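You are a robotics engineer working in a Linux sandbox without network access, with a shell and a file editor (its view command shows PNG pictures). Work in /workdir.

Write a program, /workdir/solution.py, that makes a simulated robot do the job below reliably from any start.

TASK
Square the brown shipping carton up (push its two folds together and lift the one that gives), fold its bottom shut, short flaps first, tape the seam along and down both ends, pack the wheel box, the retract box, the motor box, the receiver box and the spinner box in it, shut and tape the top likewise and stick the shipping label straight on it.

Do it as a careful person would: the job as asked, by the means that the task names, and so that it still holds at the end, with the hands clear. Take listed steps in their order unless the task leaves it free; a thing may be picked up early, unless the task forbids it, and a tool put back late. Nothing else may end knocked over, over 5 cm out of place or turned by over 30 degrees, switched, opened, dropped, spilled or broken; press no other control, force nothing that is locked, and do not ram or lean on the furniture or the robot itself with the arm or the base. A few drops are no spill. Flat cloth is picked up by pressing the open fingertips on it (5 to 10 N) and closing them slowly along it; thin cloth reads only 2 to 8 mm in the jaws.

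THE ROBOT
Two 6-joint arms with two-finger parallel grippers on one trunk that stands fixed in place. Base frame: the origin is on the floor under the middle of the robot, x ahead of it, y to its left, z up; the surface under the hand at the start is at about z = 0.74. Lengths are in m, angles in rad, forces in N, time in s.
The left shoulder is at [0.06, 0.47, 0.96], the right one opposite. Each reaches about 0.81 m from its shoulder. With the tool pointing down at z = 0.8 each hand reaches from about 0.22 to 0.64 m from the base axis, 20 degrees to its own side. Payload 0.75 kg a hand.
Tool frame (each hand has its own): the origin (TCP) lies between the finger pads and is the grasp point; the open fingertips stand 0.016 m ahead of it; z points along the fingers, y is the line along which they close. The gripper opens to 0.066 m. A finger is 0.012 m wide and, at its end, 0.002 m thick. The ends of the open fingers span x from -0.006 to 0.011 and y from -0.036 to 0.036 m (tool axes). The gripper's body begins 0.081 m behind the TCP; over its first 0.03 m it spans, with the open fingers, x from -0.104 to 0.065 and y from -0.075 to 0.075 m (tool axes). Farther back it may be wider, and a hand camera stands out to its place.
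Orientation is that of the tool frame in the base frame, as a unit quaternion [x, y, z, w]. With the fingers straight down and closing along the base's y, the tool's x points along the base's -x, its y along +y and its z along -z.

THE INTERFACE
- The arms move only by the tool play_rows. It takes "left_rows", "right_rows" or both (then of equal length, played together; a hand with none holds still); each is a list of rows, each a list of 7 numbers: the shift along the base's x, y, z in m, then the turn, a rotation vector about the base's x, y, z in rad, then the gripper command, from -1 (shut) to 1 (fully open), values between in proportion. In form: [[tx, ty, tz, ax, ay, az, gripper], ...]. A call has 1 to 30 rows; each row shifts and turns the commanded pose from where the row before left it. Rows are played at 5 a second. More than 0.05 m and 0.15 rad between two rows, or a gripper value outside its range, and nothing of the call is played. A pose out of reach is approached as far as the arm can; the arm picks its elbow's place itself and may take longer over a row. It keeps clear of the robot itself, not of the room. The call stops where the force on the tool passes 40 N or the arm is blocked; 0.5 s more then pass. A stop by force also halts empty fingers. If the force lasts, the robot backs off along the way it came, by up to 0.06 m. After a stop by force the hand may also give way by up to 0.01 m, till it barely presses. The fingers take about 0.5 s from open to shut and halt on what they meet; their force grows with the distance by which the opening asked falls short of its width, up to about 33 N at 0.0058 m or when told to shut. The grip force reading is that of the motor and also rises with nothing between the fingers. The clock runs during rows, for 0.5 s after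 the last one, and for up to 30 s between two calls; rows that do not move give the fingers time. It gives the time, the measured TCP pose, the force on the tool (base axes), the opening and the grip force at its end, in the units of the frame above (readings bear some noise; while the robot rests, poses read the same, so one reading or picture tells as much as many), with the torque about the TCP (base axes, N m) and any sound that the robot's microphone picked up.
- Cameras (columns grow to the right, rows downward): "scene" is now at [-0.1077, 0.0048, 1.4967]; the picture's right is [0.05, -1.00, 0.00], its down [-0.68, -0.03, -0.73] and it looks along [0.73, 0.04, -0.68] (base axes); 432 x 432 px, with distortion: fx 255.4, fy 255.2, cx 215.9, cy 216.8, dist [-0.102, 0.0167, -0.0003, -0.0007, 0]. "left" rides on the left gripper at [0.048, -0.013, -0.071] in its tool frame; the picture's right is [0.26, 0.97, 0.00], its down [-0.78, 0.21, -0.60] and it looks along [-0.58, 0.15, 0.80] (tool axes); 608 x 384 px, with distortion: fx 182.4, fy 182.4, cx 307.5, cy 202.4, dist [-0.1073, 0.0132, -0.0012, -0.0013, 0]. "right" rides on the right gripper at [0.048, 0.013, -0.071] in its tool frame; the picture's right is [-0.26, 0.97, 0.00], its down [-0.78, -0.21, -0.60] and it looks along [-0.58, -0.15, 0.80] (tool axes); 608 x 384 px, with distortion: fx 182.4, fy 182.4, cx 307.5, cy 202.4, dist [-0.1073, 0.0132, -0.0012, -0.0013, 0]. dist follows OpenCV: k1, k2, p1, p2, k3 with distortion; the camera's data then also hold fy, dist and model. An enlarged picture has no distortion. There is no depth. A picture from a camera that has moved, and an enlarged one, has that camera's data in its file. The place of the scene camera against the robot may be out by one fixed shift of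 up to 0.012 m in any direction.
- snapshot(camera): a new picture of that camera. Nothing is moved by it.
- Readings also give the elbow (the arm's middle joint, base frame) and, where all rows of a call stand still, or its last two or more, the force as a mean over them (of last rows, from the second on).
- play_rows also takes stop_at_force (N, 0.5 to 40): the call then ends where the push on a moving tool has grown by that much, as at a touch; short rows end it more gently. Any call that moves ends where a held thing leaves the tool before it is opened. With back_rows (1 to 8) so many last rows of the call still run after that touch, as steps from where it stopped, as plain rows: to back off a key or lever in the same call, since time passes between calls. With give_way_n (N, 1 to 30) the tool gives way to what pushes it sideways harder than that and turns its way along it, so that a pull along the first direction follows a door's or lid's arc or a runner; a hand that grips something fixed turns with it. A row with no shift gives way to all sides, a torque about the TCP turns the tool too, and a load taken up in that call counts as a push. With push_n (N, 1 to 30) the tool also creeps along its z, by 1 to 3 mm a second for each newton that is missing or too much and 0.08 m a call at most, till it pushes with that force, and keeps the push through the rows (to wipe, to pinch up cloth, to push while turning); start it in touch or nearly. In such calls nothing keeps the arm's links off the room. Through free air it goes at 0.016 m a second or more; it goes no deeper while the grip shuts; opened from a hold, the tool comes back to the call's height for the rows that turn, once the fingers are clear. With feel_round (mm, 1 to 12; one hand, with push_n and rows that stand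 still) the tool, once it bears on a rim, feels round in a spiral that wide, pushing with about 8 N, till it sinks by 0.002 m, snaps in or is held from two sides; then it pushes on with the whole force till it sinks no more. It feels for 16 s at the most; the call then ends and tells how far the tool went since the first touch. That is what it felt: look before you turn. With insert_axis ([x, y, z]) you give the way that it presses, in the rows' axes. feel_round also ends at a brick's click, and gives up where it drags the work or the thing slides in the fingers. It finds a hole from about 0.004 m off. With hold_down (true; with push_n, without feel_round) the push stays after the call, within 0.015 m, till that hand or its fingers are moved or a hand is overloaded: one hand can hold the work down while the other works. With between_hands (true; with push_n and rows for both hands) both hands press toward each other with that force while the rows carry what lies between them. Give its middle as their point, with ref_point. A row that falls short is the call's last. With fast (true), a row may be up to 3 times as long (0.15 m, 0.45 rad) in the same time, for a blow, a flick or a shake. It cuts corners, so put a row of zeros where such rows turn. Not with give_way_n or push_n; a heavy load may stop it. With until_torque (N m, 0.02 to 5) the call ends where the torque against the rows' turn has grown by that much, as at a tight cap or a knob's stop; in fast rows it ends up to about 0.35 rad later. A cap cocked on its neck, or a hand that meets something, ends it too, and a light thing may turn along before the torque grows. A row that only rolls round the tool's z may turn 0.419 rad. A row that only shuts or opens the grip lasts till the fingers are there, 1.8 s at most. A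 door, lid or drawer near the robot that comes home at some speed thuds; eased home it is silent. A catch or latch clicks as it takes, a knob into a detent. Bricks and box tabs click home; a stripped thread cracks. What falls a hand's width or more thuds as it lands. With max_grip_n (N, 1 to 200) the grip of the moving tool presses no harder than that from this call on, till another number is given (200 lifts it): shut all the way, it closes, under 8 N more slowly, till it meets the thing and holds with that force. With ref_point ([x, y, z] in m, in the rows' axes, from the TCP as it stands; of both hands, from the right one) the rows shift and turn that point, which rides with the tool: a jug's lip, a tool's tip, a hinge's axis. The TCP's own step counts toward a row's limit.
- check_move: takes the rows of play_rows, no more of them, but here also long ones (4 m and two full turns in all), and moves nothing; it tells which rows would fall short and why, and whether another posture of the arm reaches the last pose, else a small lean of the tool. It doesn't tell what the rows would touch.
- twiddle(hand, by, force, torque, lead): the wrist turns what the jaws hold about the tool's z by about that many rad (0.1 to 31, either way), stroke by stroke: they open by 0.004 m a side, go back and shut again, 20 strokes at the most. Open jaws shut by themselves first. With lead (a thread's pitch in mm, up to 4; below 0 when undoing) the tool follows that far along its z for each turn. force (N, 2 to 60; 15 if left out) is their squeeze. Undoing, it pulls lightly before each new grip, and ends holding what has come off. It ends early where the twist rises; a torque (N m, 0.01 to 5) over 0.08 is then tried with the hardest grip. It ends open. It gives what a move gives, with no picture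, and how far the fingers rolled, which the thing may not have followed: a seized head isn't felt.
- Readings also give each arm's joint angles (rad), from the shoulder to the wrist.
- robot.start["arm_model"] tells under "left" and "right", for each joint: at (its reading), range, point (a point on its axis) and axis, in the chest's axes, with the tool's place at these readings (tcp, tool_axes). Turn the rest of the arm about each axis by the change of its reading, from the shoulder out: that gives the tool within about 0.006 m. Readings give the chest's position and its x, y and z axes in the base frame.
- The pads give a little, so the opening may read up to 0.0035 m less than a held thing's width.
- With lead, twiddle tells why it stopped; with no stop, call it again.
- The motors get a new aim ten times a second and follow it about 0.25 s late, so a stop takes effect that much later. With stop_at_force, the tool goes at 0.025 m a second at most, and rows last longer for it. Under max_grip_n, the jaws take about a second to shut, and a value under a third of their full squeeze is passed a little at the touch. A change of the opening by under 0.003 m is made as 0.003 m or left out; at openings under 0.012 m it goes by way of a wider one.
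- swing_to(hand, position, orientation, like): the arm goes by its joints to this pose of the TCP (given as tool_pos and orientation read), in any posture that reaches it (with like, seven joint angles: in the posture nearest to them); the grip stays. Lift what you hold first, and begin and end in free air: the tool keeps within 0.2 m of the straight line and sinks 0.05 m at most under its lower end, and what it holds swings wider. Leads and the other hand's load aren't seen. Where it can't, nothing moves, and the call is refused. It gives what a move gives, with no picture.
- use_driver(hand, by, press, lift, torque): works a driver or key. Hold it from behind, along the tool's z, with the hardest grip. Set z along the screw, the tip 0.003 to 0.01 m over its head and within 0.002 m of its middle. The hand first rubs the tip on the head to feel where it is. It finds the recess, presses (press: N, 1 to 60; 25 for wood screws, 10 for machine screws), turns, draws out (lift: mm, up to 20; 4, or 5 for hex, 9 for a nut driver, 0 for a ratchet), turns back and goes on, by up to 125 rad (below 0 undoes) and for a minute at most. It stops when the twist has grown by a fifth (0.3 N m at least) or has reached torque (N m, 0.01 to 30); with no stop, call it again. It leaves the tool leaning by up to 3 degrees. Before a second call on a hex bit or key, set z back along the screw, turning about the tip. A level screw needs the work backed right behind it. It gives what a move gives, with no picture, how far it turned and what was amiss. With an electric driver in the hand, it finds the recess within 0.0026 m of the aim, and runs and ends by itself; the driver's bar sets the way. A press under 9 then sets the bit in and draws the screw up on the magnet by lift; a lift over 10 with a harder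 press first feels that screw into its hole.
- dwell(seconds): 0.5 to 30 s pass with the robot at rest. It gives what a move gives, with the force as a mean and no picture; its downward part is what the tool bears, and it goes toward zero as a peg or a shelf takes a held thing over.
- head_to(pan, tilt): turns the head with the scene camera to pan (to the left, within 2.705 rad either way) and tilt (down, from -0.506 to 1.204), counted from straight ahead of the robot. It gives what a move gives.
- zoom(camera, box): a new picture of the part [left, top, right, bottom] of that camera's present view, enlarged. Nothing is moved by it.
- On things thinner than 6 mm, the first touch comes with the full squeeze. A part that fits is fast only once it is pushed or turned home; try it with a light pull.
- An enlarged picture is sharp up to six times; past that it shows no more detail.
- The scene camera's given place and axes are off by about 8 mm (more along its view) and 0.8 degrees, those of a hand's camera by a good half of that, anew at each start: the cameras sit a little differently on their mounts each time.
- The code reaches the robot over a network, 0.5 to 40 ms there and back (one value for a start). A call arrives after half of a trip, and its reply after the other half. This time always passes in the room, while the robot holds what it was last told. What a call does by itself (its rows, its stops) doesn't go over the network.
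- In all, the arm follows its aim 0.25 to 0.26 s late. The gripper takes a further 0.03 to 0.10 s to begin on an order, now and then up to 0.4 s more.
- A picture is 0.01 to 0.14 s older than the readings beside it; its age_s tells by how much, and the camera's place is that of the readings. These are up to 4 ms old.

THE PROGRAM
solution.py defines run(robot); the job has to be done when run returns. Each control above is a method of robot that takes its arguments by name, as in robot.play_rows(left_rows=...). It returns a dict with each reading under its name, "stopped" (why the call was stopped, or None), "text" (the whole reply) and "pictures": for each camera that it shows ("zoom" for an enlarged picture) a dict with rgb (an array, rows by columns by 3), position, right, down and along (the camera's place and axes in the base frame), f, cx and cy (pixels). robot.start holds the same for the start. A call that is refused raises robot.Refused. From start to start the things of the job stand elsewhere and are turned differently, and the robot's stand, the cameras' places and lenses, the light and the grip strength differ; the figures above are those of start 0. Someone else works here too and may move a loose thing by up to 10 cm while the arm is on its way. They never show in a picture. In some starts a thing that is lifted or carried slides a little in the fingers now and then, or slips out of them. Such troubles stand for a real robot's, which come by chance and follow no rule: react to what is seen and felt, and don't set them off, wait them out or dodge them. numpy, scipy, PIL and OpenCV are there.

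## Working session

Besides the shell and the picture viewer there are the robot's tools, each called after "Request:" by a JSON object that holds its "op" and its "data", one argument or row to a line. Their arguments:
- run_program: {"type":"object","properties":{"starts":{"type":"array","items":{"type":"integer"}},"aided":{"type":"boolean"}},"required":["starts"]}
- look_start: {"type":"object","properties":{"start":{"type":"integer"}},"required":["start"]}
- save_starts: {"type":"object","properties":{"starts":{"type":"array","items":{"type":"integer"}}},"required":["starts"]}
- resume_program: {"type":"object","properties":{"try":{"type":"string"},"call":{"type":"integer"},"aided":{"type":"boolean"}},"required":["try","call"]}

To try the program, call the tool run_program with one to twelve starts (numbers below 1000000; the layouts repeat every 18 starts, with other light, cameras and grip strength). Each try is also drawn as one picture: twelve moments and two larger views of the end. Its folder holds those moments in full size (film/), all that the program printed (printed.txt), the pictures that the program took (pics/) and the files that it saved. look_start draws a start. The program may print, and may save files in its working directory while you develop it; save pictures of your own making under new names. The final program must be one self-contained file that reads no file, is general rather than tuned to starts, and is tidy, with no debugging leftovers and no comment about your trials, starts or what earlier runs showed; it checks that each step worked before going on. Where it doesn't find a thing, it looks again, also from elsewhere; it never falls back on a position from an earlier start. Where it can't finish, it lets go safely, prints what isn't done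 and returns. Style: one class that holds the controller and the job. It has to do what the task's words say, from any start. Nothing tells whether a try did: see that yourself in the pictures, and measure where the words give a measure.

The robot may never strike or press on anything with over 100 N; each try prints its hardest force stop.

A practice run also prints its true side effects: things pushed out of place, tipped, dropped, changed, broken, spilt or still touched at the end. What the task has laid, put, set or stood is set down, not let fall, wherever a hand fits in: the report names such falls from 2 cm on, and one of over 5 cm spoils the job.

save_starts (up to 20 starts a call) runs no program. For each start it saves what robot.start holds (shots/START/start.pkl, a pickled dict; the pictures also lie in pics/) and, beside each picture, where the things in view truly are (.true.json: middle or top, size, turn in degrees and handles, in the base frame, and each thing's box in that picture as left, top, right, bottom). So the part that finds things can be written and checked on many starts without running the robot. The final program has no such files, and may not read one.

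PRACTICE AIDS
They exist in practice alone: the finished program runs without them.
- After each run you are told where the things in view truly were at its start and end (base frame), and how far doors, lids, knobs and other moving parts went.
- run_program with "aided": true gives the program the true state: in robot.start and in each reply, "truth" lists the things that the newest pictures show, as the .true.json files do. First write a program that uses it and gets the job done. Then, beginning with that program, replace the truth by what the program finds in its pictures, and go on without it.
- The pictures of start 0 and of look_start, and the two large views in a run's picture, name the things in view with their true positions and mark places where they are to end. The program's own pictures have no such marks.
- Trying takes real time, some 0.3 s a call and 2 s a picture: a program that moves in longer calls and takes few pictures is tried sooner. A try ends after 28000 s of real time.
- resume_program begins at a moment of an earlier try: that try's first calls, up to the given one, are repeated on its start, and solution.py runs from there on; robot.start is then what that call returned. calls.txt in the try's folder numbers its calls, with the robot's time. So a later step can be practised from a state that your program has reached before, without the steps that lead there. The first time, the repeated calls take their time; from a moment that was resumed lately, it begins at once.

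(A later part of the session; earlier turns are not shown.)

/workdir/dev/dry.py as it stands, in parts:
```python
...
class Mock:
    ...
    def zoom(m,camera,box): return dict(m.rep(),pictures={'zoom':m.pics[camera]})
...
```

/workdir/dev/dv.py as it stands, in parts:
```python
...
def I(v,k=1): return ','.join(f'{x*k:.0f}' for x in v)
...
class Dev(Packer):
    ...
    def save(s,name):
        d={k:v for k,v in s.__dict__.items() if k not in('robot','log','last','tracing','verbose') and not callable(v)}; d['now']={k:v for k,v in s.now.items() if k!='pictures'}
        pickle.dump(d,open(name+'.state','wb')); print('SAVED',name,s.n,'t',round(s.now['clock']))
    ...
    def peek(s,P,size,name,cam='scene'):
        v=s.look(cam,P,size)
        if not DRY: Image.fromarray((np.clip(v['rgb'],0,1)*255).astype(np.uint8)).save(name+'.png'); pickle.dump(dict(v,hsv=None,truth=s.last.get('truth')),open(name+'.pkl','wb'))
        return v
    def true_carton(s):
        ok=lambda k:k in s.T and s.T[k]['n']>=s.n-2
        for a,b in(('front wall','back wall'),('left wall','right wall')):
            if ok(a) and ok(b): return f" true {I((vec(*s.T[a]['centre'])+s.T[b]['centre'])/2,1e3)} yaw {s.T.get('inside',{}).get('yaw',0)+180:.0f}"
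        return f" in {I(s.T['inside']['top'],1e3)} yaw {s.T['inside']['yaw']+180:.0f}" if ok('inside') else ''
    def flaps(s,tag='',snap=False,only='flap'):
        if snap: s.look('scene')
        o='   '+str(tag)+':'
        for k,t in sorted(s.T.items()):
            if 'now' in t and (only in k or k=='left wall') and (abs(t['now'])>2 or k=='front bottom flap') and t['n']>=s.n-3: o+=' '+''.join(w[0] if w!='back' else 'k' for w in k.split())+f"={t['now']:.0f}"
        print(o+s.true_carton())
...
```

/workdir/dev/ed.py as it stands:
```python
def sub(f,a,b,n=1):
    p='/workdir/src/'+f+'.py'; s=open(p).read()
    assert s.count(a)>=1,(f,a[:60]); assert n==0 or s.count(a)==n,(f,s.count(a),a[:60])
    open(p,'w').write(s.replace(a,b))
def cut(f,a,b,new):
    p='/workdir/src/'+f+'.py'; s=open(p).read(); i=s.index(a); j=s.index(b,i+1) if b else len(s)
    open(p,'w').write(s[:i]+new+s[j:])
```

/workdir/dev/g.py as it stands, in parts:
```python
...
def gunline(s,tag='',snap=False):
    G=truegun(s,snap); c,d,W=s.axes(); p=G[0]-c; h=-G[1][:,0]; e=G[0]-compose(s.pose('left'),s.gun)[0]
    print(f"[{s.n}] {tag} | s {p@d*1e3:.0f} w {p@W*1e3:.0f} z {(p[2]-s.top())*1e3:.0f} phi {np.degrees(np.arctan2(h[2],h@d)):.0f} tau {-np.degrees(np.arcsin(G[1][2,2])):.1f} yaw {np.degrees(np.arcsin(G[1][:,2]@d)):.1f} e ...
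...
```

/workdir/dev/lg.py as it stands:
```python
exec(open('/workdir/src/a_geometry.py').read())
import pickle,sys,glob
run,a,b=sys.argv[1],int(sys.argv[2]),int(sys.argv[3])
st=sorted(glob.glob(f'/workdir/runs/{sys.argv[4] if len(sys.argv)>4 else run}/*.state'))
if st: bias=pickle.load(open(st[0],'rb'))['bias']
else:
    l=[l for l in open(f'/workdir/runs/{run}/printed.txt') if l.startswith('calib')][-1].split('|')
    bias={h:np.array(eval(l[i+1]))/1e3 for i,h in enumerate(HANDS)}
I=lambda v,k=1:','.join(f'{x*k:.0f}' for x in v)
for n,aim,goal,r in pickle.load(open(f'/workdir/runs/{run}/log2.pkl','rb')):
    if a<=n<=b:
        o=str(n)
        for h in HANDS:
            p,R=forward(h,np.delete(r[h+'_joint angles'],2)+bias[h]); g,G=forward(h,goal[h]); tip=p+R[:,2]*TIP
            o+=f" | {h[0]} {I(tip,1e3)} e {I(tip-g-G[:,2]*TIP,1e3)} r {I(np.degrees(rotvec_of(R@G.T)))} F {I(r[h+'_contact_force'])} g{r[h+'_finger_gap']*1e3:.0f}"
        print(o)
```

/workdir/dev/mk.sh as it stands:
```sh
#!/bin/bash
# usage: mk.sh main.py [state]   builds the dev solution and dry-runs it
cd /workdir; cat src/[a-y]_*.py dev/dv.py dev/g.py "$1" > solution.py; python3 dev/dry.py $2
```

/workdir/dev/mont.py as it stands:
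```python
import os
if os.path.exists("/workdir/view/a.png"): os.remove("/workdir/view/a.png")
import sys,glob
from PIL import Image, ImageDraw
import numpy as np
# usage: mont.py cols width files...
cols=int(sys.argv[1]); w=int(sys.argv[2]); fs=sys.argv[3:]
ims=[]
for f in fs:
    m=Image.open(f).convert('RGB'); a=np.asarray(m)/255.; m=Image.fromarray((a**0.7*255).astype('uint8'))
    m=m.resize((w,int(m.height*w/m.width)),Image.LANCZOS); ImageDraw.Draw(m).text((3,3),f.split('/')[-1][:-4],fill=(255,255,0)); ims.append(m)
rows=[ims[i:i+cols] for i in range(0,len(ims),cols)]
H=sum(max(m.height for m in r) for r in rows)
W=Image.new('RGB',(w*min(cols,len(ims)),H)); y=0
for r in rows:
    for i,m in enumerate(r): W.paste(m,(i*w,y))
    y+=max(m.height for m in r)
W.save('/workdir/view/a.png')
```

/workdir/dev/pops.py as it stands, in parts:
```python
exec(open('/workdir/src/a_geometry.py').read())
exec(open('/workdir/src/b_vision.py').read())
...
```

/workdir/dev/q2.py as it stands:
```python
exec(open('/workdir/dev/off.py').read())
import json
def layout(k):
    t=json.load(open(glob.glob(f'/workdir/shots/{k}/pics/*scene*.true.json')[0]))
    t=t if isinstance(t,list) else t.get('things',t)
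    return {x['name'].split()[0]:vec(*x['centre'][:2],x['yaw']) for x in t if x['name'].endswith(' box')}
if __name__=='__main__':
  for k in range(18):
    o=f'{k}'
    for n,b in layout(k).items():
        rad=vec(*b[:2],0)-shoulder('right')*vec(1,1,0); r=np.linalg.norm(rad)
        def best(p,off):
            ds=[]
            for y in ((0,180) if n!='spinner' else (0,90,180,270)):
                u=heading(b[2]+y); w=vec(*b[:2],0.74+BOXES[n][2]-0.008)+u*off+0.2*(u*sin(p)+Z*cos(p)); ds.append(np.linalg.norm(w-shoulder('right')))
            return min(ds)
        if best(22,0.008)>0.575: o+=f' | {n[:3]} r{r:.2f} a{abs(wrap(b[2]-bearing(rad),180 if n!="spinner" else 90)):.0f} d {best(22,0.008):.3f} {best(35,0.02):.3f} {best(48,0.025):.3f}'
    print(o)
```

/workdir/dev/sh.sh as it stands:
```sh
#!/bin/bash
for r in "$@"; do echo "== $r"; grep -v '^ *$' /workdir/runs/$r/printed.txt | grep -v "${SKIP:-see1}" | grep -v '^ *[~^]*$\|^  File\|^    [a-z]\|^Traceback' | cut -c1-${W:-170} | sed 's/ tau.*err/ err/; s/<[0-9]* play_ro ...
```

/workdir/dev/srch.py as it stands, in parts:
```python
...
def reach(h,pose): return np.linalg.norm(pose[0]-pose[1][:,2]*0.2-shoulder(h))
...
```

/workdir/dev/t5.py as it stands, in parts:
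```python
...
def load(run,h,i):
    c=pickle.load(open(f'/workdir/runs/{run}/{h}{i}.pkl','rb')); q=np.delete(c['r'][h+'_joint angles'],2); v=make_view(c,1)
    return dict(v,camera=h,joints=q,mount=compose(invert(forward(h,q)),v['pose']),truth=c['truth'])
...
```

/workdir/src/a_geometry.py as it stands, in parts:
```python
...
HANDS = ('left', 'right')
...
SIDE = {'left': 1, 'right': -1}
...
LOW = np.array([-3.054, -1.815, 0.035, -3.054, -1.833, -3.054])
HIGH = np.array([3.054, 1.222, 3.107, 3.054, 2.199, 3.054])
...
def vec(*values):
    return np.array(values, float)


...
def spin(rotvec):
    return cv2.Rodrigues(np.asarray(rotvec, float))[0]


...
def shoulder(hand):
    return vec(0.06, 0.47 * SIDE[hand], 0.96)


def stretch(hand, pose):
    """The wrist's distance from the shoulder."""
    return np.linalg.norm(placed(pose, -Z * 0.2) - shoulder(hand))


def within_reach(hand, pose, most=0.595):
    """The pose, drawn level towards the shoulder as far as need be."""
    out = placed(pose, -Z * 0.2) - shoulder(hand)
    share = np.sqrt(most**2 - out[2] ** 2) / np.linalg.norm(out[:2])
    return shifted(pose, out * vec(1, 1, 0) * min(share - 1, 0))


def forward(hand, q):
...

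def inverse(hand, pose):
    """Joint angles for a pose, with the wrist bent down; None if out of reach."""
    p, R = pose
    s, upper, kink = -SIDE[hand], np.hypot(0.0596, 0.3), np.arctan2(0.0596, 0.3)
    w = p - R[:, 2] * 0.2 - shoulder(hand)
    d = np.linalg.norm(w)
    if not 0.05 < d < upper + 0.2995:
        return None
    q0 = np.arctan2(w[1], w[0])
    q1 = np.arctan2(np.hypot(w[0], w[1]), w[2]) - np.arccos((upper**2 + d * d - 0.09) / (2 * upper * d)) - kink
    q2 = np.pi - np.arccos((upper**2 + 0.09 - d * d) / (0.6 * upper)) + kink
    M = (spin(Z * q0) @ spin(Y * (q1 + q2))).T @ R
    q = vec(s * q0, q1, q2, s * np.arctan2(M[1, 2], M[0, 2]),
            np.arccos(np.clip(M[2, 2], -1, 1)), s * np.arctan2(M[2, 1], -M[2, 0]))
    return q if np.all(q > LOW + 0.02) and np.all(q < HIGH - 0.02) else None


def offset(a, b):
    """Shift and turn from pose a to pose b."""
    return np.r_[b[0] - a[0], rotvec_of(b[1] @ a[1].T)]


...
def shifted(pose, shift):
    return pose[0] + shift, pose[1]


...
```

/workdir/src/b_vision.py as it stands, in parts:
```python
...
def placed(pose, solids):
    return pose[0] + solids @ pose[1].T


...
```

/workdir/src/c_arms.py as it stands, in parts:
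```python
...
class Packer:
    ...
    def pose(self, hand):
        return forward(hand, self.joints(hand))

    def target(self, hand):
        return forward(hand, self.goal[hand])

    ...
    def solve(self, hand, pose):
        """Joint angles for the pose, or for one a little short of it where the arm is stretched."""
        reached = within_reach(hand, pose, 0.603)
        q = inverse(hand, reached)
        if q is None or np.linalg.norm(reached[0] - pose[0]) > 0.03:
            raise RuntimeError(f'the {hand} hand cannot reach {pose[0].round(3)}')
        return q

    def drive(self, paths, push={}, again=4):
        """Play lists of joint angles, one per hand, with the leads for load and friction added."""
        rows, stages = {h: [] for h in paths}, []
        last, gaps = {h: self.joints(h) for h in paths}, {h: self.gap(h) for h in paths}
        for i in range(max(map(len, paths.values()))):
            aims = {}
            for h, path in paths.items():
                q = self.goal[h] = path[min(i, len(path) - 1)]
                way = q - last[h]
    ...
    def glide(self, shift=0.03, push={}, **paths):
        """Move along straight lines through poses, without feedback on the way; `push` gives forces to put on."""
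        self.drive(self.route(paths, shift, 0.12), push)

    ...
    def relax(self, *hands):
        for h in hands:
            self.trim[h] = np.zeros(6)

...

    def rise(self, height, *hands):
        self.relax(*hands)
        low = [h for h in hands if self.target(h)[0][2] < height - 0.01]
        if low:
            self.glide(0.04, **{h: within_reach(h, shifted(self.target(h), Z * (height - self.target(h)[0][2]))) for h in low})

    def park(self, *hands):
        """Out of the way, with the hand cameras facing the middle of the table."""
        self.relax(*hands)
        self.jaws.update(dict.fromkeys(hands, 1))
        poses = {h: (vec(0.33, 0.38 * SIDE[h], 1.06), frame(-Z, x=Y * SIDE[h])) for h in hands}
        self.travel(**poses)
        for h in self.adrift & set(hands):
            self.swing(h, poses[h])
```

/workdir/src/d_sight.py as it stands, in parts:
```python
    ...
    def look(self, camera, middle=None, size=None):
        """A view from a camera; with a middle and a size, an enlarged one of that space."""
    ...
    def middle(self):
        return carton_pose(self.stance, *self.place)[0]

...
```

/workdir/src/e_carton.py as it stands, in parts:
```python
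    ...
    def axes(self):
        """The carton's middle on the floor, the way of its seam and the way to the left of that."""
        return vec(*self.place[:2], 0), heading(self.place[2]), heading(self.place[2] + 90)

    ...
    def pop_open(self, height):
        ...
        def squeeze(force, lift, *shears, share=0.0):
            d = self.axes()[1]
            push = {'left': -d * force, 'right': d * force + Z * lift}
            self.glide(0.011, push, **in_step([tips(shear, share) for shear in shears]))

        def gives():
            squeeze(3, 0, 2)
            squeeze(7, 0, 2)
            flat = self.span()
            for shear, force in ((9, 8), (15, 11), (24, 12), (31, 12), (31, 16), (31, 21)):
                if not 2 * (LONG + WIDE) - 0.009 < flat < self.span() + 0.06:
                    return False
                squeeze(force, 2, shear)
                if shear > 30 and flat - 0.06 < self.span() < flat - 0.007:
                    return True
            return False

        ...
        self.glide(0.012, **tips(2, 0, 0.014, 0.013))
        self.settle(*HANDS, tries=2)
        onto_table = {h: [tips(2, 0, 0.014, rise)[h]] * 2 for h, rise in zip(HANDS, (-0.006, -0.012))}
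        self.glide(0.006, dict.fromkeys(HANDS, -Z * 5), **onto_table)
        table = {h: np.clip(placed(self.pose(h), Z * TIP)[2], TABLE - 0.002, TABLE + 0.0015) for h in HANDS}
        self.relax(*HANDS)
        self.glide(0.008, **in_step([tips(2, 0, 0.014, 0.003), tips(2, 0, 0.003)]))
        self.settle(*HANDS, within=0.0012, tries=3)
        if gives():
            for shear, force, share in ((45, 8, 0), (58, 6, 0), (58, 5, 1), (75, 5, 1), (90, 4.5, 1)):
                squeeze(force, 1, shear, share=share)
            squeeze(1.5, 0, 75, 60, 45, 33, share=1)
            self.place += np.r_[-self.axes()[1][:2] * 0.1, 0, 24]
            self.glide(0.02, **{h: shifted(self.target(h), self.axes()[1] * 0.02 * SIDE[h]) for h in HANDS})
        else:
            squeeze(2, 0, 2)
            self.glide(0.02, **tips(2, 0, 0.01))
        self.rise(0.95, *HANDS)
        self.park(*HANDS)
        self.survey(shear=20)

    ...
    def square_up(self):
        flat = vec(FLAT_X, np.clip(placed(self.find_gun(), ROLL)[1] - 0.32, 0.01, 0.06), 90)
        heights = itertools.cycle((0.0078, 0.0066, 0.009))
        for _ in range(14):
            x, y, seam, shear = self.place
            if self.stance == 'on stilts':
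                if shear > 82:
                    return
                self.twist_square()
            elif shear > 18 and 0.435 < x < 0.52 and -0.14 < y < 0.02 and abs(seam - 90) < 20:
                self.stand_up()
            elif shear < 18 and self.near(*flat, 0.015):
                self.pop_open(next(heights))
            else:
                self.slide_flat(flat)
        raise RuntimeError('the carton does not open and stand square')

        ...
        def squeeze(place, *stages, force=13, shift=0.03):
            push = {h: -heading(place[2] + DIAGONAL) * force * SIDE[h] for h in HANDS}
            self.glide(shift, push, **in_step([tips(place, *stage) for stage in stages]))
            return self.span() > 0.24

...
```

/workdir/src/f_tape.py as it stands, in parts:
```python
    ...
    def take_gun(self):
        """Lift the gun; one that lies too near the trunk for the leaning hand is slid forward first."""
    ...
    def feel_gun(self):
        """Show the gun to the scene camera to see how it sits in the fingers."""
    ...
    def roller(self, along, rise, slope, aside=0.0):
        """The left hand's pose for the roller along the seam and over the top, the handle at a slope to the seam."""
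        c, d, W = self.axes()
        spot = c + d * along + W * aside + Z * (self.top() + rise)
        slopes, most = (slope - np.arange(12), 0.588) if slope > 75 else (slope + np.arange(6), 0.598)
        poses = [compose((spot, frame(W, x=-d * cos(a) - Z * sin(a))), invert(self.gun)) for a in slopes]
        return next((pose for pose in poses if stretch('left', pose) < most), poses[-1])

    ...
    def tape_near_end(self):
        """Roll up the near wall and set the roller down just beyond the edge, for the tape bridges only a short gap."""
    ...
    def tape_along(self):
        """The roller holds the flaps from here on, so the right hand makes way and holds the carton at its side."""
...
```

View /workdir/view/a.png

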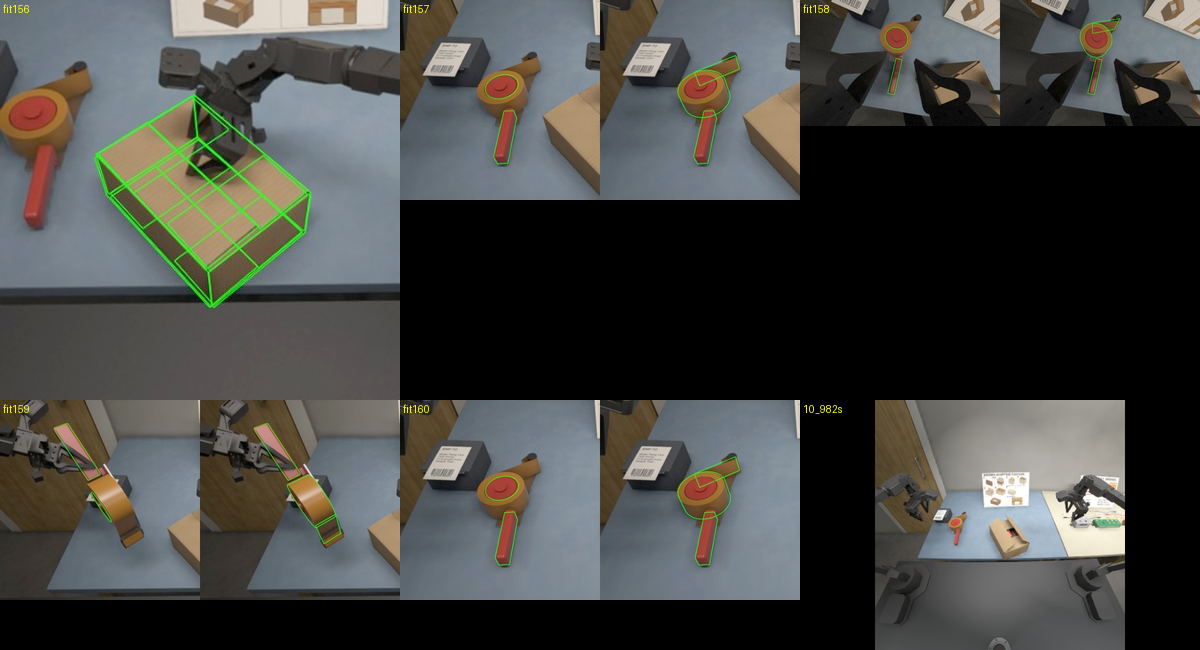

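```bash
cd /workdir; cat > dev/n8.py <<'E'
def where(s,tag=''):
    s.look('scene'); t=s.T.get('inside'); print(s.n,tag,I(t['top'],1e3),t['yaw']+180,'age',s.n-t['n'], 'L',I(s.pose('left')[0],1e3),'R',I(s.pose('right')[0],1e3)) if t else None
def main(robot,S):
    if os.getcwd().endswith('46'):
        s=Dev(robot,'094_start46/02slide',71); S.append(s)
        L=[l for l in pickle.load(open('/workdir/runs/094_start46/log2.pkl','rb')) if l[0]==71][0]; s.aim,s.goal=L[1],L[2]; s.jaws.update(left=-1,right=-1)
        where(s); s.peek(vec(0.43,-0.28,0.83),0.2,'a'); s.rise(0.95,*HANDS); where(s); s.peek(vec(0.43,-0.28,0.83),0.4,'b'); s.park(*HANDS); where(s); return
    s=Dev(robot,'094_start38/21hold',808); S.append(s); where(s)
    s.take_gun(); where(s,'taken'); s.feel_gun(); where(s,'felt')
    for mark in ((-0.1, 0.02, 85, 0.19), (-0.17, 0, 95, 0.12), (-0.16, -0.025, 104), (-0.15, -0.04, 111)):
        s.glide(left=s.roller(*mark)); where(s); gunline(s)
    s.peek(s.middle(),0.5,'a')
E
bash dev/mk.sh dev/n8.py
```

```text
DRY 22 left q [1.08 0.23 1.87 0.67 0.08 1.35] [ 1.17  0.25  1.83 -0.69  0.1   2.71]
DRY 22 left q [ 1.17  0.25  1.83 -0.69  0.1   2.71] [ 1.25  0.29  1.78 -1.07  0.19  3.08]
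DRY 22 left q [ 1.25  0.29  1.78 -1.07  0.19  3.08] [ 1.33  0.34  1.72 -1.15  0.3  -3.14]
DRY 22 left q [ 1.33  0.34  1.72 -1.15  0.3  -3.14] [ 1.4   0.4   1.64 -1.17  0.4  -3.13]
DRY 22 left q [ 1.4   0.4   1.64 -1.17  0.4  -3.13] [ 1.47  0.46  1.55 -1.17  0.51  3.13]
DRY 24 left q [ 1.47  0.46  1.55 -1.17  0.51  3.13] [ 1.49  0.55  1.42 -1.11  0.57  3.04]
DRY unreachable 26 left [ 0.194 -0.259  0.933]
DRY unreachable 26 left [ 0.207 -0.28   0.927]
DRY unreachable 26 left [ 0.22 -0.3   0.92]
DRY unreachable 26 left [ 0.233 -0.321  0.913]
DRY unreachable 26 left [ 0.246 -0.341  0.906]
DRY unreachable 28 left [ 0.242 -0.345  0.893]
DRY unreachable 28 left [ 0.238 -0.349  0.88 ]
dry ok 31
```

```bash
cd /workdir; python3 -c "
import pickle
for n in ('20fold','21hold','22tape','23hold'):
    d=pickle.load(open(f'runs/094_start38/{n}.state','rb')); print(d['place'],d['n'],d['stance'])"; grep -v '^ *$' runs/094_start38/printed.txt | sed -n '/20fold/,/21hold/p' | cut -c1-150; grep -c 21hold runs/094_start38/printed.txt;  cat solution.py | tail -8 | cut -c1-100
```

```text
[3.55908834e-01 5.30158885e-02 4.08603396e+01 8.89129888e+01] 800 upright
[3.59938529e-01 5.53940039e-02 4.19485521e+01 8.87790122e+01] 808 upright
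[ 3.73628464e-01 -6.69088563e-02  2.42637099e+01  8.87453996e+01] 886 upright
[ 3.76348176e-01 -6.60407518e-02  2.60365070e+01  8.88723552e+01] 894 upright
SAVED 20fold 800 t 857
   [802] f155 see1 q0.98 357,53,40,89 u 55,90,48,91: kbf=90 ktf=45 ftf=53 lbf=90 ltf=89 lw=92 rtf=91 in 354,53,748 yaw 41
   [808] f156 see1 q1.00 360,55,42,89 u 90,90,90,90: kbf=90 ktf=88 fbf=90 ftf=90 lbf=90 ltf=90 lw=92 rtf=91 in 357,55,748 yaw 42
SAVED 21hold 808 t 868
1
        s=Dev(robot,'094_start46/02slide',71); S.append(s)
        L=[l for l in pickle.load(open('/workdir/runs/094_start46/log2.pkl','rb')) if l[0]==71][0]; 
        where(s); s.peek(vec(0.43,-0.28,0.83),0.2,'a'); s.rise(0.95,*HANDS); where(s); s.peek(vec(0.
    s=Dev(robot,'094_start38/21hold',808); S.append(s); where(s)
    s.take_gun(); where(s,'taken'); s.feel_gun(); where(s,'felt')
    for mark in ((-0.1, 0.02, 85, 0.19), (-0.17, 0, 95, 0.12), (-0.16, -0.025, 104), (-0.15, -0.04, 
        s.glide(left=s.roller(*mark)); where(s); gunline(s)
    s.peek(s.middle(),0.5,'a')
```

Request:
{"op": "resume_program", "data": {
  "try": "094_start38",
  "call": 808,
  "aided": true
}}

```text
start 38: the program ran to its end; ended at 898 s after 32 calls; force stops 0; side effects: spares carton back top is still touched; spares carton front top is still touched; tape gun is still touched; picture: runs/095_start38/film.png
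truly, at the start (base frame, m): wheel box middle [0.671, -0.089, 0.755], turned -4.0 degrees; brown shipping carton inside top [0.445, 0.059, 0.828], turned -97.0 degrees; retract box middle [0.334, -0.293, 0.756], turned 108.0 degrees; motor box middle [0.41, -0.411, 0.76], turned -150.0 degrees; receiver box middle [0.575, -0.354, 0.752], turned -37.0 degrees; spinner box middle [0.447, -0.291, 0.761], turned -167.0 degrees; shipping label middle [0.592, 0.473, 0.815], turned -93.0 degrees; brown shipping carton left bottom flap middle [0.404, 0.099, 0.749], turned to 0.0 degrees (shut 90.0, open 0.0); brown shipping carton front bottom flap middle [0.396, 0.065, 0.742], turned to 0.0 degrees (shut 90.0, open 0.0); brown shipping carton back bottom flap middle [0.376, -0.104, 0.752], turned to 0.0 degrees (shut 90.0, open 0.0); brown shipping carton back wall middle [0.469, -0.115, 0.752], turned to 178.0 degrees (shut 90.0, open 0.0); brown shipping carton left wall middle [0.493, 0.089, 0.749], turned to 2.0 degrees (shut 90.0, open 0.0); brown shipping carton back top flap middle [0.563, -0.125, 0.752], turned to 0.0 degrees (shut 90.0, open 0.0); brown shipping carton left top flap middle [0.582, 0.079, 0.749], turned to 0.0 degrees (shut 90.0, open 0.0); brown shipping carton front top flap middle [0.582, 0.043, 0.742], turned to 0.0 degrees (shut 90.0, open 0.0); red tape gun middle [0.482, 0.319, 0.769], turned 2.0 degrees
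truly, at the end (base frame, m): brown shipping carton middle [0.416, -0.008, 0.792], turned -138.0 degrees; wheel box middle [0.413, 0.107, 0.762], turned 43.0 degrees; brown shipping carton inside top [0.358, 0.056, 0.748], turned -138.0 degrees; retract box middle [0.417, 0.103, 0.793], turned 42.0 degrees; motor box middle [0.354, 0.05, 0.766], turned -138.0 degrees; spinner box middle [0.364, 0.059, 0.806], turned -138.0 degrees; shipping label middle [0.592, 0.473, 0.815], turned -93.0 degrees; brown shipping carton front top flap middle [0.387, 0.024, 0.843], turned to 90.3 degrees (shut 90.0, open 0.0); brown shipping carton left top flap middle [0.417, 0.112, 0.839], turned to 90.0 degrees (shut 90.0, open 0.0); brown shipping carton back top flap middle [0.333, 0.092, 0.844], turned to 88.8 degrees (shut 90.0, open 0.0); red tape gun middle [0.171, -0.103, 0.926], turned 37.0 degrees; brown shipping carton right top flap middle [0.303, 0.004, 0.838], turned to 91.2 degrees (shut 90.0, open 0.0); brown shipping carton left wall middle [0.45, 0.14, 0.792], turned to 91.9 degrees (shut 90.0, open 0.0); brown shipping carton back wall middle [0.304, 0.124, 0.792], turned to 88.1 degrees (shut 90.0, open 0.0); brown shipping carton front bottom flap middle [0.387, 0.024, 0.742], turned to 90.0 degrees (shut 90.0, open 0.0); brown shipping carton left bottom flap middle [0.417, 0.112, 0.745], turned to 89.7 degrees (shut 90.0, open 0.0)
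truly, parts that move: brown shipping carton left bottom flap turns from 90 (shut) to 0 (open) degrees: 0 at the start, -0.1 to 171.6 on the way, 89.7 at the end; brown shipping carton front bottom flap turns from 90 (shut) to 0 (open) degrees: 0 at the start, -3.3 to 90.3 on the way, 90 at the end; brown shipping carton back bottom flap turns from 90 (shut) to 0 (open) degrees: 0 at the start, -15.4 to 90.3 on the way, 90 at the end; brown shipping carton back wall turns from 90 (shut) to 0 (open) degrees: 178 at the start, 71.7 to 178 on the way, 88.1 at the end; brown shipping carton left wall turns from 90 (shut) to 0 (open) degrees: 2 at the start, 2 to 108.3 on the way, 91.9 at the end; brown shipping carton back top flap turns from 90 (shut) to 0 (open) degrees: 0 at the start, -35.7 to 90.3 on the way, 88.8 at the end; brown shipping carton left top flap turns from 90 (shut) to 0 (open) degrees: 0 at the start, -1.6 to 93.4 on the way, 90 at the end; brown shipping carton front top flap turns from 90 (shut) to 0 (open) degrees: 0 at the start, -38.9 to 90.3 on the way, 90.3 at the end
```

Request:
{"op": "resume_program", "data": {
  "try": "094_start46",
  "call": 71,
  "aided": true
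}}

```text
start 46: the program ran to its end; ended at 81 s after 7 calls; force stops 0; side effects: none; picture: runs/096_start46/film.png
truly, at the start (base frame, m): wheel box middle [0.459, -0.241, 0.755], turned -152.0 degrees; brown shipping carton inside top [0.345, 0.084, 0.828], turned -70.0 degrees; retract box middle [0.593, -0.281, 0.756], turned 11.0 degrees; motor box middle [0.327, -0.24, 0.76], turned 173.0 degrees; receiver box middle [0.338, -0.396, 0.752], turned -19.0 degrees; spinner box middle [0.662, -0.094, 0.761], turned -34.0 degrees; shipping label middle [0.492, 0.468, 0.815], turned -87.0 degrees; brown shipping carton left wall middle [0.374, 0.133, 0.749], turned to 2.0 degrees (shut 90.0, open 0.0); brown shipping carton left bottom flap middle [0.29, 0.101, 0.749], turned to 0.0 degrees (shut 90.0, open 0.0); brown shipping carton front bottom flap middle [0.299, 0.067, 0.742], turned to 0.0 degrees (shut 90.0, open 0.0); brown shipping carton left top flap middle [0.459, 0.164, 0.749], turned to 0.0 degrees (shut 90.0, open 0.0); brown shipping carton front top flap middle [0.475, 0.132, 0.742], turned to 0.0 degrees (shut 90.0, open 0.0); red tape gun middle [0.43, 0.32, 0.769], turned -1.0 degrees; brown shipping carton back wall middle [0.446, -0.059, 0.752], turned to 178.0 degrees (shut 90.0, open 0.0); brown shipping carton back bottom flap middle [0.358, -0.092, 0.752], turned to 0.0 degrees (shut 90.0, open 0.0); brown shipping carton back top flap middle [0.534, -0.027, 0.752], turned to 0.0 degrees (shut 90.0, open 0.0)
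truly, at the end (base frame, m): brown shipping carton middle [0.357, -0.12, 0.769], turned -72.0 degrees; wheel box middle [0.458, -0.247, 0.755], turned -153.0 degrees; brown shipping carton inside top [0.322, -0.121, 0.86], turned -72.0 degrees; retract box middle [0.593, -0.281, 0.756], turned 11.0 degrees; motor box middle [0.327, -0.24, 0.76], turned 173.0 degrees; receiver box middle [0.338, -0.396, 0.752], turned -19.0 degrees; spinner box middle [0.662, -0.094, 0.761], turned -34.0 degrees; shipping label middle [0.492, 0.468, 0.815], turned -87.0 degrees; brown shipping carton back bottom flap middle [0.321, -0.286, 0.867], turned to 0.1 degrees (shut 90.0, open 0.0); brown shipping carton right bottom flap middle [0.334, -0.33, 0.834], turned to -0.0 degrees (shut 90.0, open 0.0); brown shipping carton back wall middle [0.41, -0.259, 0.855], turned to 156.8 degrees (shut 90.0, open 0.0); brown shipping carton right wall middle [0.42, -0.304, 0.823], turned to 23.2 degrees (shut 90.0, open 0.0); brown shipping carton back top flap middle [0.499, -0.232, 0.844], turned to 0.1 degrees (shut 90.0, open 0.0); brown shipping carton right top flap middle [0.505, -0.278, 0.812], turned to 0.4 degrees (shut 90.0, open 0.0); red tape gun middle [0.43, 0.32, 0.769], turned -1.0 degrees; label feeder middle [0.518, 0.469, 0.777], turned -87.0 degrees
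truly, parts that move: brown shipping carton left wall turns from 90 (shut) to 0 (open) degrees: 2 at the start, 2 to 93.2 on the way, 41.7 at the end; brown shipping carton left bottom flap turns from 90 (shut) to 0 (open) degrees: 0 at the start, 0 to 0 on the way, 0 at the end; brown shipping carton front bottom flap turns from 90 (shut) to 0 (open) degrees: 0 at the start, 0 to 0.3 on the way, 0.3 at the end; brown shipping carton left top flap turns from 90 (shut) to 0 (open) degrees: 0 at the start, 0 to 0 on the way, 0 at the end; brown shipping carton front top flap turns from 90 (shut) to 0 (open) degrees: 0 at the start, 0 to 0.1 on the way, 0.1 at the end; brown shipping carton back wall turns from 90 (shut) to 0 (open) degrees: 178 at the start, 86.8 to 178 on the way, 156.8 at the end; brown shipping carton back bottom flap turns from 90 (shut) to 0 (open) degrees: 0 at the start, 0 to 0.1 on the way, 0.1 at the end; brown shipping carton back top flap turns from 90 (shut) to 0 (open) degrees: 0 at the start, 0 to 0.1 on the way, 0.1 at the end
```

```bash
cd /workdir; bash dev/sh.sh $(ls runs | tail -2)
```

```text
== 095_start38
809 357,55,748 42.0 age 0 L 329,381,1069 R 384,67,863
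827 taken 358,56,748 42.0 age 0 L 302,310,1081 R 384,67,863
831 felt 358,56,748 42.0 age 0 L 369,330,1101 R 384,67,863
833 358,56,748 42.0 age 0 L 142,122,1073 R 384,67,863
[833] | s -97 w 200 z 22 phi 86 err 9,3,5 g 22
835 358,56,748 42.0 age 0 L 111,0,1046 R 384,67,863
[835] | s -165 w 125 z -5 phi 96 err 7,-0,-0 g 22
837 358,56,748 42.0 age 0 L 175,-103,1009 R 384,67,863
[837] | s -156 w 6 z -31 phi 105 err 8,1,1 g 22
839 358,56,748 42.0 age 0 L 166,-113,992 R 384,67,863
[839] | s -145 w 2 z -34 phi 113 err 9,2,3 g 22
== 096_start46
48 415,-32,829 87.0 age 0 L 444,128,754 R 427,-305,850
51 414,-63,853 86.0 age 0 L 446,135,943 R 424,-308,945
54 322,-121,860 108.0 age 0 L 329,380,1063 R 331,-381,1061
```

```bash
cd /workdir; python3 dev/mont.py 2 450 runs/096_start46/a.png runs/096_start46/b.png; python3 dev/lg.py 094_start40 58 72 | sed 's/ r [-0-9]*,[-0-9]*,[-0-9]* F/ F/g' | tail -6
```

```text
67 | l 431,223,742 e -1,-2,-2 F 1,7,-2 g0 | r 418,-102,894 e -1,9,7 F -5,-9,5 g0
68 | l 441,113,742 e -2,-1,-2 F -6,12,4 g0 | r 428,-207,896 e -2,15,9 F 7,0,2 g0
69 | l 438,107,742 e -5,-7,-2 F 5,1,-5 g0 | r 429,-165,911 e -3,11,5 F -6,-8,5 g0
70 | l 438,109,742 e -5,-5,-2 F 1,3,1 g0 | r 429,-125,913 e -5,7,1 F -8,-10,-0 g0
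71 | l 440,111,742 e -3,-3,0 F -6,6,5 g0 | r 430,-273,839 e 2,1,4 F 2,-3,6 g0
72 | l 442,131,740 e -2,-3,-2 F 7,-7,-4 g0 | r 428,-291,836 e 1,4,1 F 8,2,-3 g0
```

View /workdir/view/a.png

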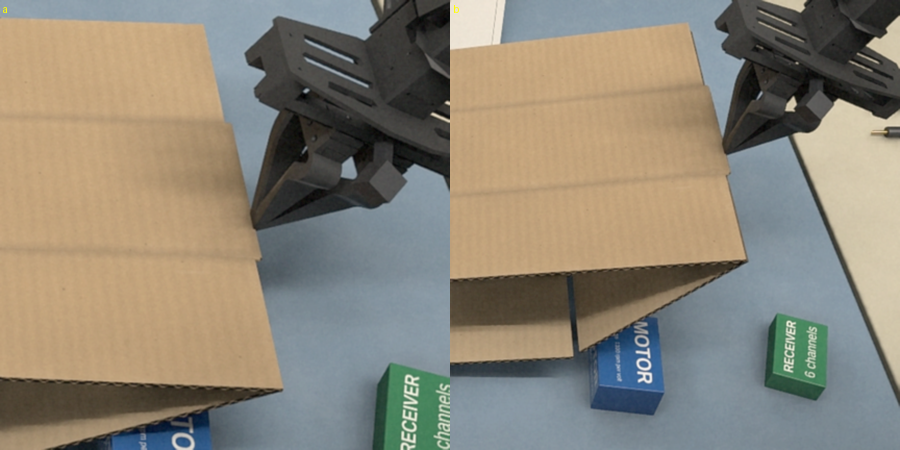

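```bash
cd /workdir; cat > solution.py <<'E'
import numpy as np
from PIL import Image
def run(robot):
    r=robot.zoom(camera='scene',box=[130,110,330,310]); Image.fromarray(r['pictures']['zoom']['rgb']).save('a.png')
E
python3 - <<'E'
exec(open('dev/ed.py').read())
sub('e_carton',"(31, 12), (31, 16), (31, 21)):","(31, 12), (32, 16)):")
sub('e_carton',"(0.0078, 0.0066, 0.009)","(0.0091, 0.008, 0.0102)")
cut('e_carton',"        if gives():","        self.rise(0.95, *HANDS)",'''        try:
            if gives():
                for shear, force, share in ((45, 8, 0), (58, 6, 0), (58, 5, 1), (75, 5, 1), (90, 4.5, 1)):
                    squeeze(force, 1, shear, share=share)
                squeeze(1.5, 0, 75, 60, 45, 33, share=1)
                self.place += np.r_[-self.axes()[1][:2] * 0.1, 0, 24]
            else:
                squeeze(2, 0, 2)
        finally:
            self.jaws['right'] = -0.6
            self.glide(0.01, **{h: shifted(self.target(h), self.axes()[1] * 0.025 * SIDE[h] + Z * 0.004) for h in HANDS})
''')
cut('a_geometry',"def inverse(hand, pose):","def offset(a, b):",'''def arm_angles(hand, pose):
    """The three joint angles that bring the wrist to its place for a pose, or towards it."""
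    upper, kink = np.hypot(0.0596, 0.3), np.arctan2(0.0596, 0.3)
    w = placed(pose, -Z * 0.2) - shoulder(hand)
    d = np.clip(np.linalg.norm(w), 0.05, upper + 0.2995)
    return vec(-SIDE[hand] * np.arctan2(w[1], w[0]),
               np.arctan2(np.hypot(w[0], w[1]), w[2]) - np.arccos((upper**2 + d * d - 0.09) / (2 * upper * d)) - kink,
               np.pi - np.arccos((upper**2 + 0.09 - d * d) / (0.6 * upper)) + kink)


def inverse(hand, pose):
    """Joint angles for a pose, with the wrist bent down; None if out of reach."""
    s, q = -SIDE[hand], arm_angles(hand, pose)
    M = (spin(Z * s * q[0]) @ spin(Y * (q[1] + q[2]))).T @ pose[1]
    q = np.r_[q, s * np.arctan2(M[1, 2], M[0, 2]), np.arccos(np.clip(M[2, 2], -1, 1)), s * np.arctan2(M[2, 1], -M[2, 0])]
    return q if stretch(hand, pose) < 0.6053 and np.all(q > LOW + 0.02) and np.all(q < HIGH - 0.02) else None


''')
cut('c_arms',"        reached = within_reach(hand, pose, 0.603)","    def drive(",'''        for most in np.arange(0.603, 0.55, -0.003):
            reached = within_reach(hand, pose, most)
            if np.linalg.norm(reached[0] - pose[0]) < 0.03 and (q := inverse(hand, reached)) is not None:
                return q
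        raise RuntimeError(f'the {hand} hand cannot reach {pose[0].round(3)}')

''')
cut('c_arms',"    def rise(self, height, *hands):","    def park(",'''    def rise(self, height, *hands):
        """Lift the hands straight up; where a wrist cannot keep the hand's way, it stays as it is."""
        self.relax(*hands)
        paths = {}
        for h in hands:
            q = self.goal[h]
            while (pose := forward(h, q))[0][2] < height - 0.01 and len(paths.setdefault(h, [])) < 15:
                pose = within_reach(h, shifted(pose, Z * min(0.04, height - pose[0][2])))
                new = inverse(h, pose)
                q = np.r_[arm_angles(h, pose), q[3:]] if new is None or new[4] < 0.2 or abs(new[3] - q[3]) > 0.6 else new
                paths[h].append(q)
        if paths:
            self.drive(paths)

''')
E
grep -n "def placed" src/*.py
```

```text
src/b_vision.py:37:def placed(pose, solids):
```

Request:
{"op": "resume_program", "data": {
  "try": "094_start38",
  "call": 833
}}

```text
start 38: the program ran to its end; ended at 900 s after 1 calls; force stops 0; side effects: spares carton back top is still touched; spares carton front top is still touched; tape gun is still touched; picture: runs/097_start38/film.png
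truly, at the start (base frame, m): wheel box middle [0.671, -0.089, 0.755], turned -4.0 degrees; brown shipping carton inside top [0.445, 0.059, 0.828], turned -97.0 degrees; retract box middle [0.334, -0.293, 0.756], turned 108.0 degrees; motor box middle [0.41, -0.411, 0.76], turned -150.0 degrees; receiver box middle [0.575, -0.354, 0.752], turned -37.0 degrees; spinner box middle [0.447, -0.291, 0.761], turned -167.0 degrees; shipping label middle [0.592, 0.473, 0.815], turned -93.0 degrees; brown shipping carton left bottom flap middle [0.404, 0.099, 0.749], turned to 0.0 degrees (shut 90.0, open 0.0); brown shipping carton front bottom flap middle [0.396, 0.065, 0.742], turned to 0.0 degrees (shut 90.0, open 0.0); brown shipping carton back bottom flap middle [0.376, -0.104, 0.752], turned to 0.0 degrees (shut 90.0, open 0.0); brown shipping carton back wall middle [0.469, -0.115, 0.752], turned to 178.0 degrees (shut 90.0, open 0.0); brown shipping carton left wall middle [0.493, 0.089, 0.749], turned to 2.0 degrees (shut 90.0, open 0.0); brown shipping carton back top flap middle [0.563, -0.125, 0.752], turned to 0.0 degrees (shut 90.0, open 0.0); brown shipping carton left top flap middle [0.582, 0.079, 0.749], turned to 0.0 degrees (shut 90.0, open 0.0); brown shipping carton front top flap middle [0.582, 0.043, 0.742], turned to 0.0 degrees (shut 90.0, open 0.0); red tape gun middle [0.482, 0.319, 0.769], turned 2.0 degrees
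truly, at the end (base frame, m): brown shipping carton middle [0.417, -0.008, 0.792], turned -138.0 degrees; shipping label middle [0.592, 0.473, 0.815], turned -93.0 degrees; brown shipping carton front top flap middle [0.388, 0.024, 0.843], turned to 90.3 degrees (shut 90.0, open 0.0); brown shipping carton left top flap middle [0.418, 0.112, 0.839], turned to 90.0 degrees (shut 90.0, open 0.0); brown shipping carton back top flap middle [0.333, 0.092, 0.844], turned to 89.0 degrees (shut 90.0, open 0.0); red tape gun middle [0.204, -0.097, 0.918], turned 28.0 degrees; brown shipping carton right top flap middle [0.303, 0.004, 0.838], turned to 91.2 degrees (shut 90.0, open 0.0); brown shipping carton left wall middle [0.45, 0.14, 0.792], turned to 91.9 degrees (shut 90.0, open 0.0); brown shipping carton back wall middle [0.304, 0.124, 0.792], turned to 88.1 degrees (shut 90.0, open 0.0); brown shipping carton right wall middle [0.27, -0.024, 0.792], turned to 91.9 degrees (shut 90.0, open 0.0)
truly, parts that move: brown shipping carton left bottom flap turns from 90 (shut) to 0 (open) degrees: 0 at the start, 0 to 0 on the way, 0 at the end; brown shipping carton front bottom flap turns from 90 (shut) to 0 (open) degrees: 0 at the start, 0 to 0 on the way, 0 at the end; brown shipping carton back bottom flap turns from 90 (shut) to 0 (open) degrees: 0 at the start, 0 to 0 on the way, 0 at the end; brown shipping carton back wall turns from 90 (shut) to 0 (open) degrees: 178 at the start, 88 to 178 on the way, 88.1 at the end; brown shipping carton left wall turns from 90 (shut) to 0 (open) degrees: 2 at the start, 2 to 92 on the way, 91.9 at the end; brown shipping carton back top flap turns from 90 (shut) to 0 (open) degrees: 0 at the start, 0 to 89 on the way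, 89 at the end; brown shipping carton left top flap turns from 90 (shut) to 0 (open) degrees: 0 at the start, 0 to 90 on the way, 90 at the end; brown shipping carton front top flap turns from 90 (shut) to 0 (open) degrees: 0 at the start, 0 to 90.3 on the way, 90.3 at the end
```

View /workdir/runs/097_start38/a.png

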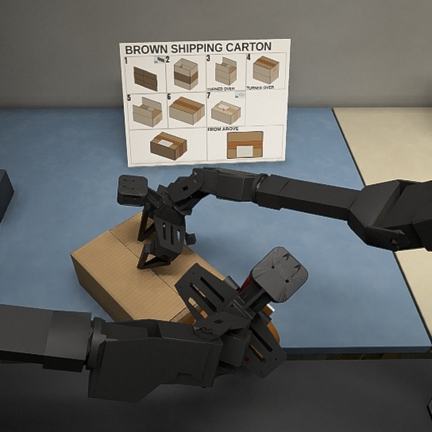

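```bash
cd /workdir; cat > dev/n8.py <<'E'
def main(robot,S):
    s=Dev(robot,'094_start38/21hold',808); S.append(s)
    s.take_gun(); s.feel_gun(); s.verbose=True; s.tape_near_end(); s.flaps(snap=True,only='zz'); s.peek(s.middle(),0.5,'a'); s.tape_along(); s.flaps(snap=True,only='zz'); s.peek(s.middle(),0.5,'b')
E
bash dev/mk.sh dev/n8.py 094_start38/21hold | tail -3
```

```text
DRY 812 left q [ 0.62  0.3   2.41 -1.85  0.38 -0.73] [ 0.58  0.2   2.34 -1.03  0.33 -1.6 ]
dry ok 857
```

Request:
{"op": "resume_program", "data": {
  "try": "094_start38",
  "call": 808,
  "aided": true
}}

```text
start 38: the program ran to its end; ended at 927 s after 59 calls; force stops 0; side effects: spares carton front top is still touched; tape gun is still touched; picture: runs/098_start38/film.png
truly, at the start (base frame, m): wheel box middle [0.671, -0.089, 0.755], turned -4.0 degrees; brown shipping carton inside top [0.445, 0.059, 0.828], turned -97.0 degrees; retract box middle [0.334, -0.293, 0.756], turned 108.0 degrees; motor box middle [0.41, -0.411, 0.76], turned -150.0 degrees; receiver box middle [0.575, -0.354, 0.752], turned -37.0 degrees; spinner box middle [0.447, -0.291, 0.761], turned -167.0 degrees; shipping label middle [0.592, 0.473, 0.815], turned -93.0 degrees; brown shipping carton left bottom flap middle [0.404, 0.099, 0.749], turned to 0.0 degrees (shut 90.0, open 0.0); brown shipping carton front bottom flap middle [0.396, 0.065, 0.742], turned to 0.0 degrees (shut 90.0, open 0.0); brown shipping carton back bottom flap middle [0.376, -0.104, 0.752], turned to 0.0 degrees (shut 90.0, open 0.0); brown shipping carton back wall middle [0.469, -0.115, 0.752], turned to 178.0 degrees (shut 90.0, open 0.0); brown shipping carton left wall middle [0.493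, 0.089, 0.749], turned to 2.0 degrees (shut 90.0, open 0.0); brown shipping carton back top flap middle [0.563, -0.125, 0.752], turned to 0.0 degrees (shut 90.0, open 0.0); brown shipping carton left top flap middle [0.582, 0.079, 0.749], turned to 0.0 degrees (shut 90.0, open 0.0); brown shipping carton front top flap middle [0.582, 0.043, 0.742], turned to 0.0 degrees (shut 90.0, open 0.0); red tape gun middle [0.482, 0.319, 0.769], turned 2.0 degrees
truly, at the end (base frame, m): brown shipping carton middle [0.417, -0.008, 0.792], turned -138.0 degrees; shipping label middle [0.592, 0.473, 0.815], turned -93.0 degrees; brown shipping carton front top flap middle [0.388, 0.024, 0.843], turned to 90.3 degrees (shut 90.0, open 0.0); red tape gun middle [0.472, 0.165, 0.994], turned -137.0 degrees; brown shipping carton right top flap middle [0.303, 0.004, 0.838], turned to 91.2 degrees (shut 90.0, open 0.0); brown shipping carton back top flap middle [0.333, 0.093, 0.843], turned to 90.2 degrees (shut 90.0, open 0.0); brown shipping carton left top flap middle [0.418, 0.112, 0.839], turned to 90.0 degrees (shut 90.0, open 0.0); brown shipping carton right wall middle [0.27, -0.023, 0.792], turned to 91.9 degrees (shut 90.0, open 0.0); brown shipping carton back wall middle [0.304, 0.124, 0.792], turned to 88.1 degrees (shut 90.0, open 0.0); brown shipping carton left wall middle [0.451, 0.14, 0.792], turned to 91.9 degrees (shut 90.0, open 0.0); label feeder middle [0.618, 0.472, 0.777], turned -93.0 degrees
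truly, parts that move: brown shipping carton left bottom flap turns from 90 (shut) to 0 (open) degrees: 0 at the start, 0 to 0 on the way, 0 at the end; brown shipping carton front bottom flap turns from 90 (shut) to 0 (open) degrees: 0 at the start, 0 to 0 on the way, 0 at the end; brown shipping carton back bottom flap turns from 90 (shut) to 0 (open) degrees: 0 at the start, 0 to 0 on the way, 0 at the end; brown shipping carton back wall turns from 90 (shut) to 0 (open) degrees: 178 at the start, 88 to 178 on the way, 88.1 at the end; brown shipping carton left wall turns from 90 (shut) to 0 (open) degrees: 2 at the start, 2 to 92 on the way, 91.9 at the end; brown shipping carton back top flap turns from 90 (shut) to 0 (open) degrees: 0 at the start, 0 to 90.3 on the way, 90.2 at the end; brown shipping carton left top flap turns from 90 (shut) to 0 (open) degrees: 0 at the start, 0 to 90 on the way, 90 at the end; brown shipping carton front top flap turns from 90 (shut) to 0 (open) degrees: 0 at the start, 0 to 90.3 on the way, 90.3 at the end
```

```bash
cd /workdir; grep -v '^ *$' runs/$(ls runs | tail -1)/printed.txt | cut -c1-150
```

```text
  <831 play_rows> heard: rip
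[832] -136,-40,112,3,0 | s -135 w 2 z -38 phi 111 tau 0.3 yaw -1.6 err -3,5,2 g 22
[834] -136,-40,112,4,0 | s -135 w 3 z -40 phi 110 tau 0.2 yaw -0.5 err -6,4,-0 g 22
[836] -129,-20,110,4,1 | s -135 w 4 z -27 phi 107 tau 0.1 yaw -0.2 err -9,2,-1 g 22
  <837 play_rows> heard: rip
[838] -129,-5,108,4,1 | s -133 w 6 z -14 phi 105 tau 0.2 yaw -1.6 err -8,2,-1 g 22
[840] -129,10,106,4,1 | s -102 w -3 z 10 phi 107 tau -0.1 yaw -1.9 err -5,4,-0 g 22
[842] -129,21,104,3,1 | s -105 w -1 z 16 phi 105 tau -0.8 yaw -1.0 err -5,2,0 g 22
[844] -103,28,102,0,1 | s -106 w -3 z 25 phi 100 tau 0.9 yaw -2.1 err -5,3,1 g 22
[846] -103,25,102,0,0 | s -111 w -0 z 22 phi 100 tau 0.7 yaw -0.8 err -5,2,2 g 22
[849] -103,10,102,0,-5 | s -111 w 9 z 7 phi 99 tau 0.3 yaw -1.9 err -4,4,2 g 22
   : lw=92 true 360,58,792 yaw 42
  <852 play_rows> heard: rip
  <858 play_rows> heard: rip
[859] -85,10,100,1,-7 | s -78 w 7 z 7 phi 100 tau -1.2 yaw 0.7 err 2,4,4 g 22
  <860 play_rows> heard: rip
[861] -45,10,90,1,-7 | s -38 w 10 z 7 phi 90 tau -1.1 yaw -1.8 err 1,7,4 g 22
  <862 play_rows> heard: rip, rip
[863] 30,10,75,1,-7 | s 32 w 11 z 7 phi 73 tau -1.0 yaw -0.3 err 0,5,3 g 22
  <864 play_rows> heard: rip, rip
[865] 95,10,50,1,-7 | s 97 w 6 z 7 phi 47 tau 0.0 yaw -1.0 err -1,2,5 g 22
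   : lw=92 true 361,59,792 yaw 42
```

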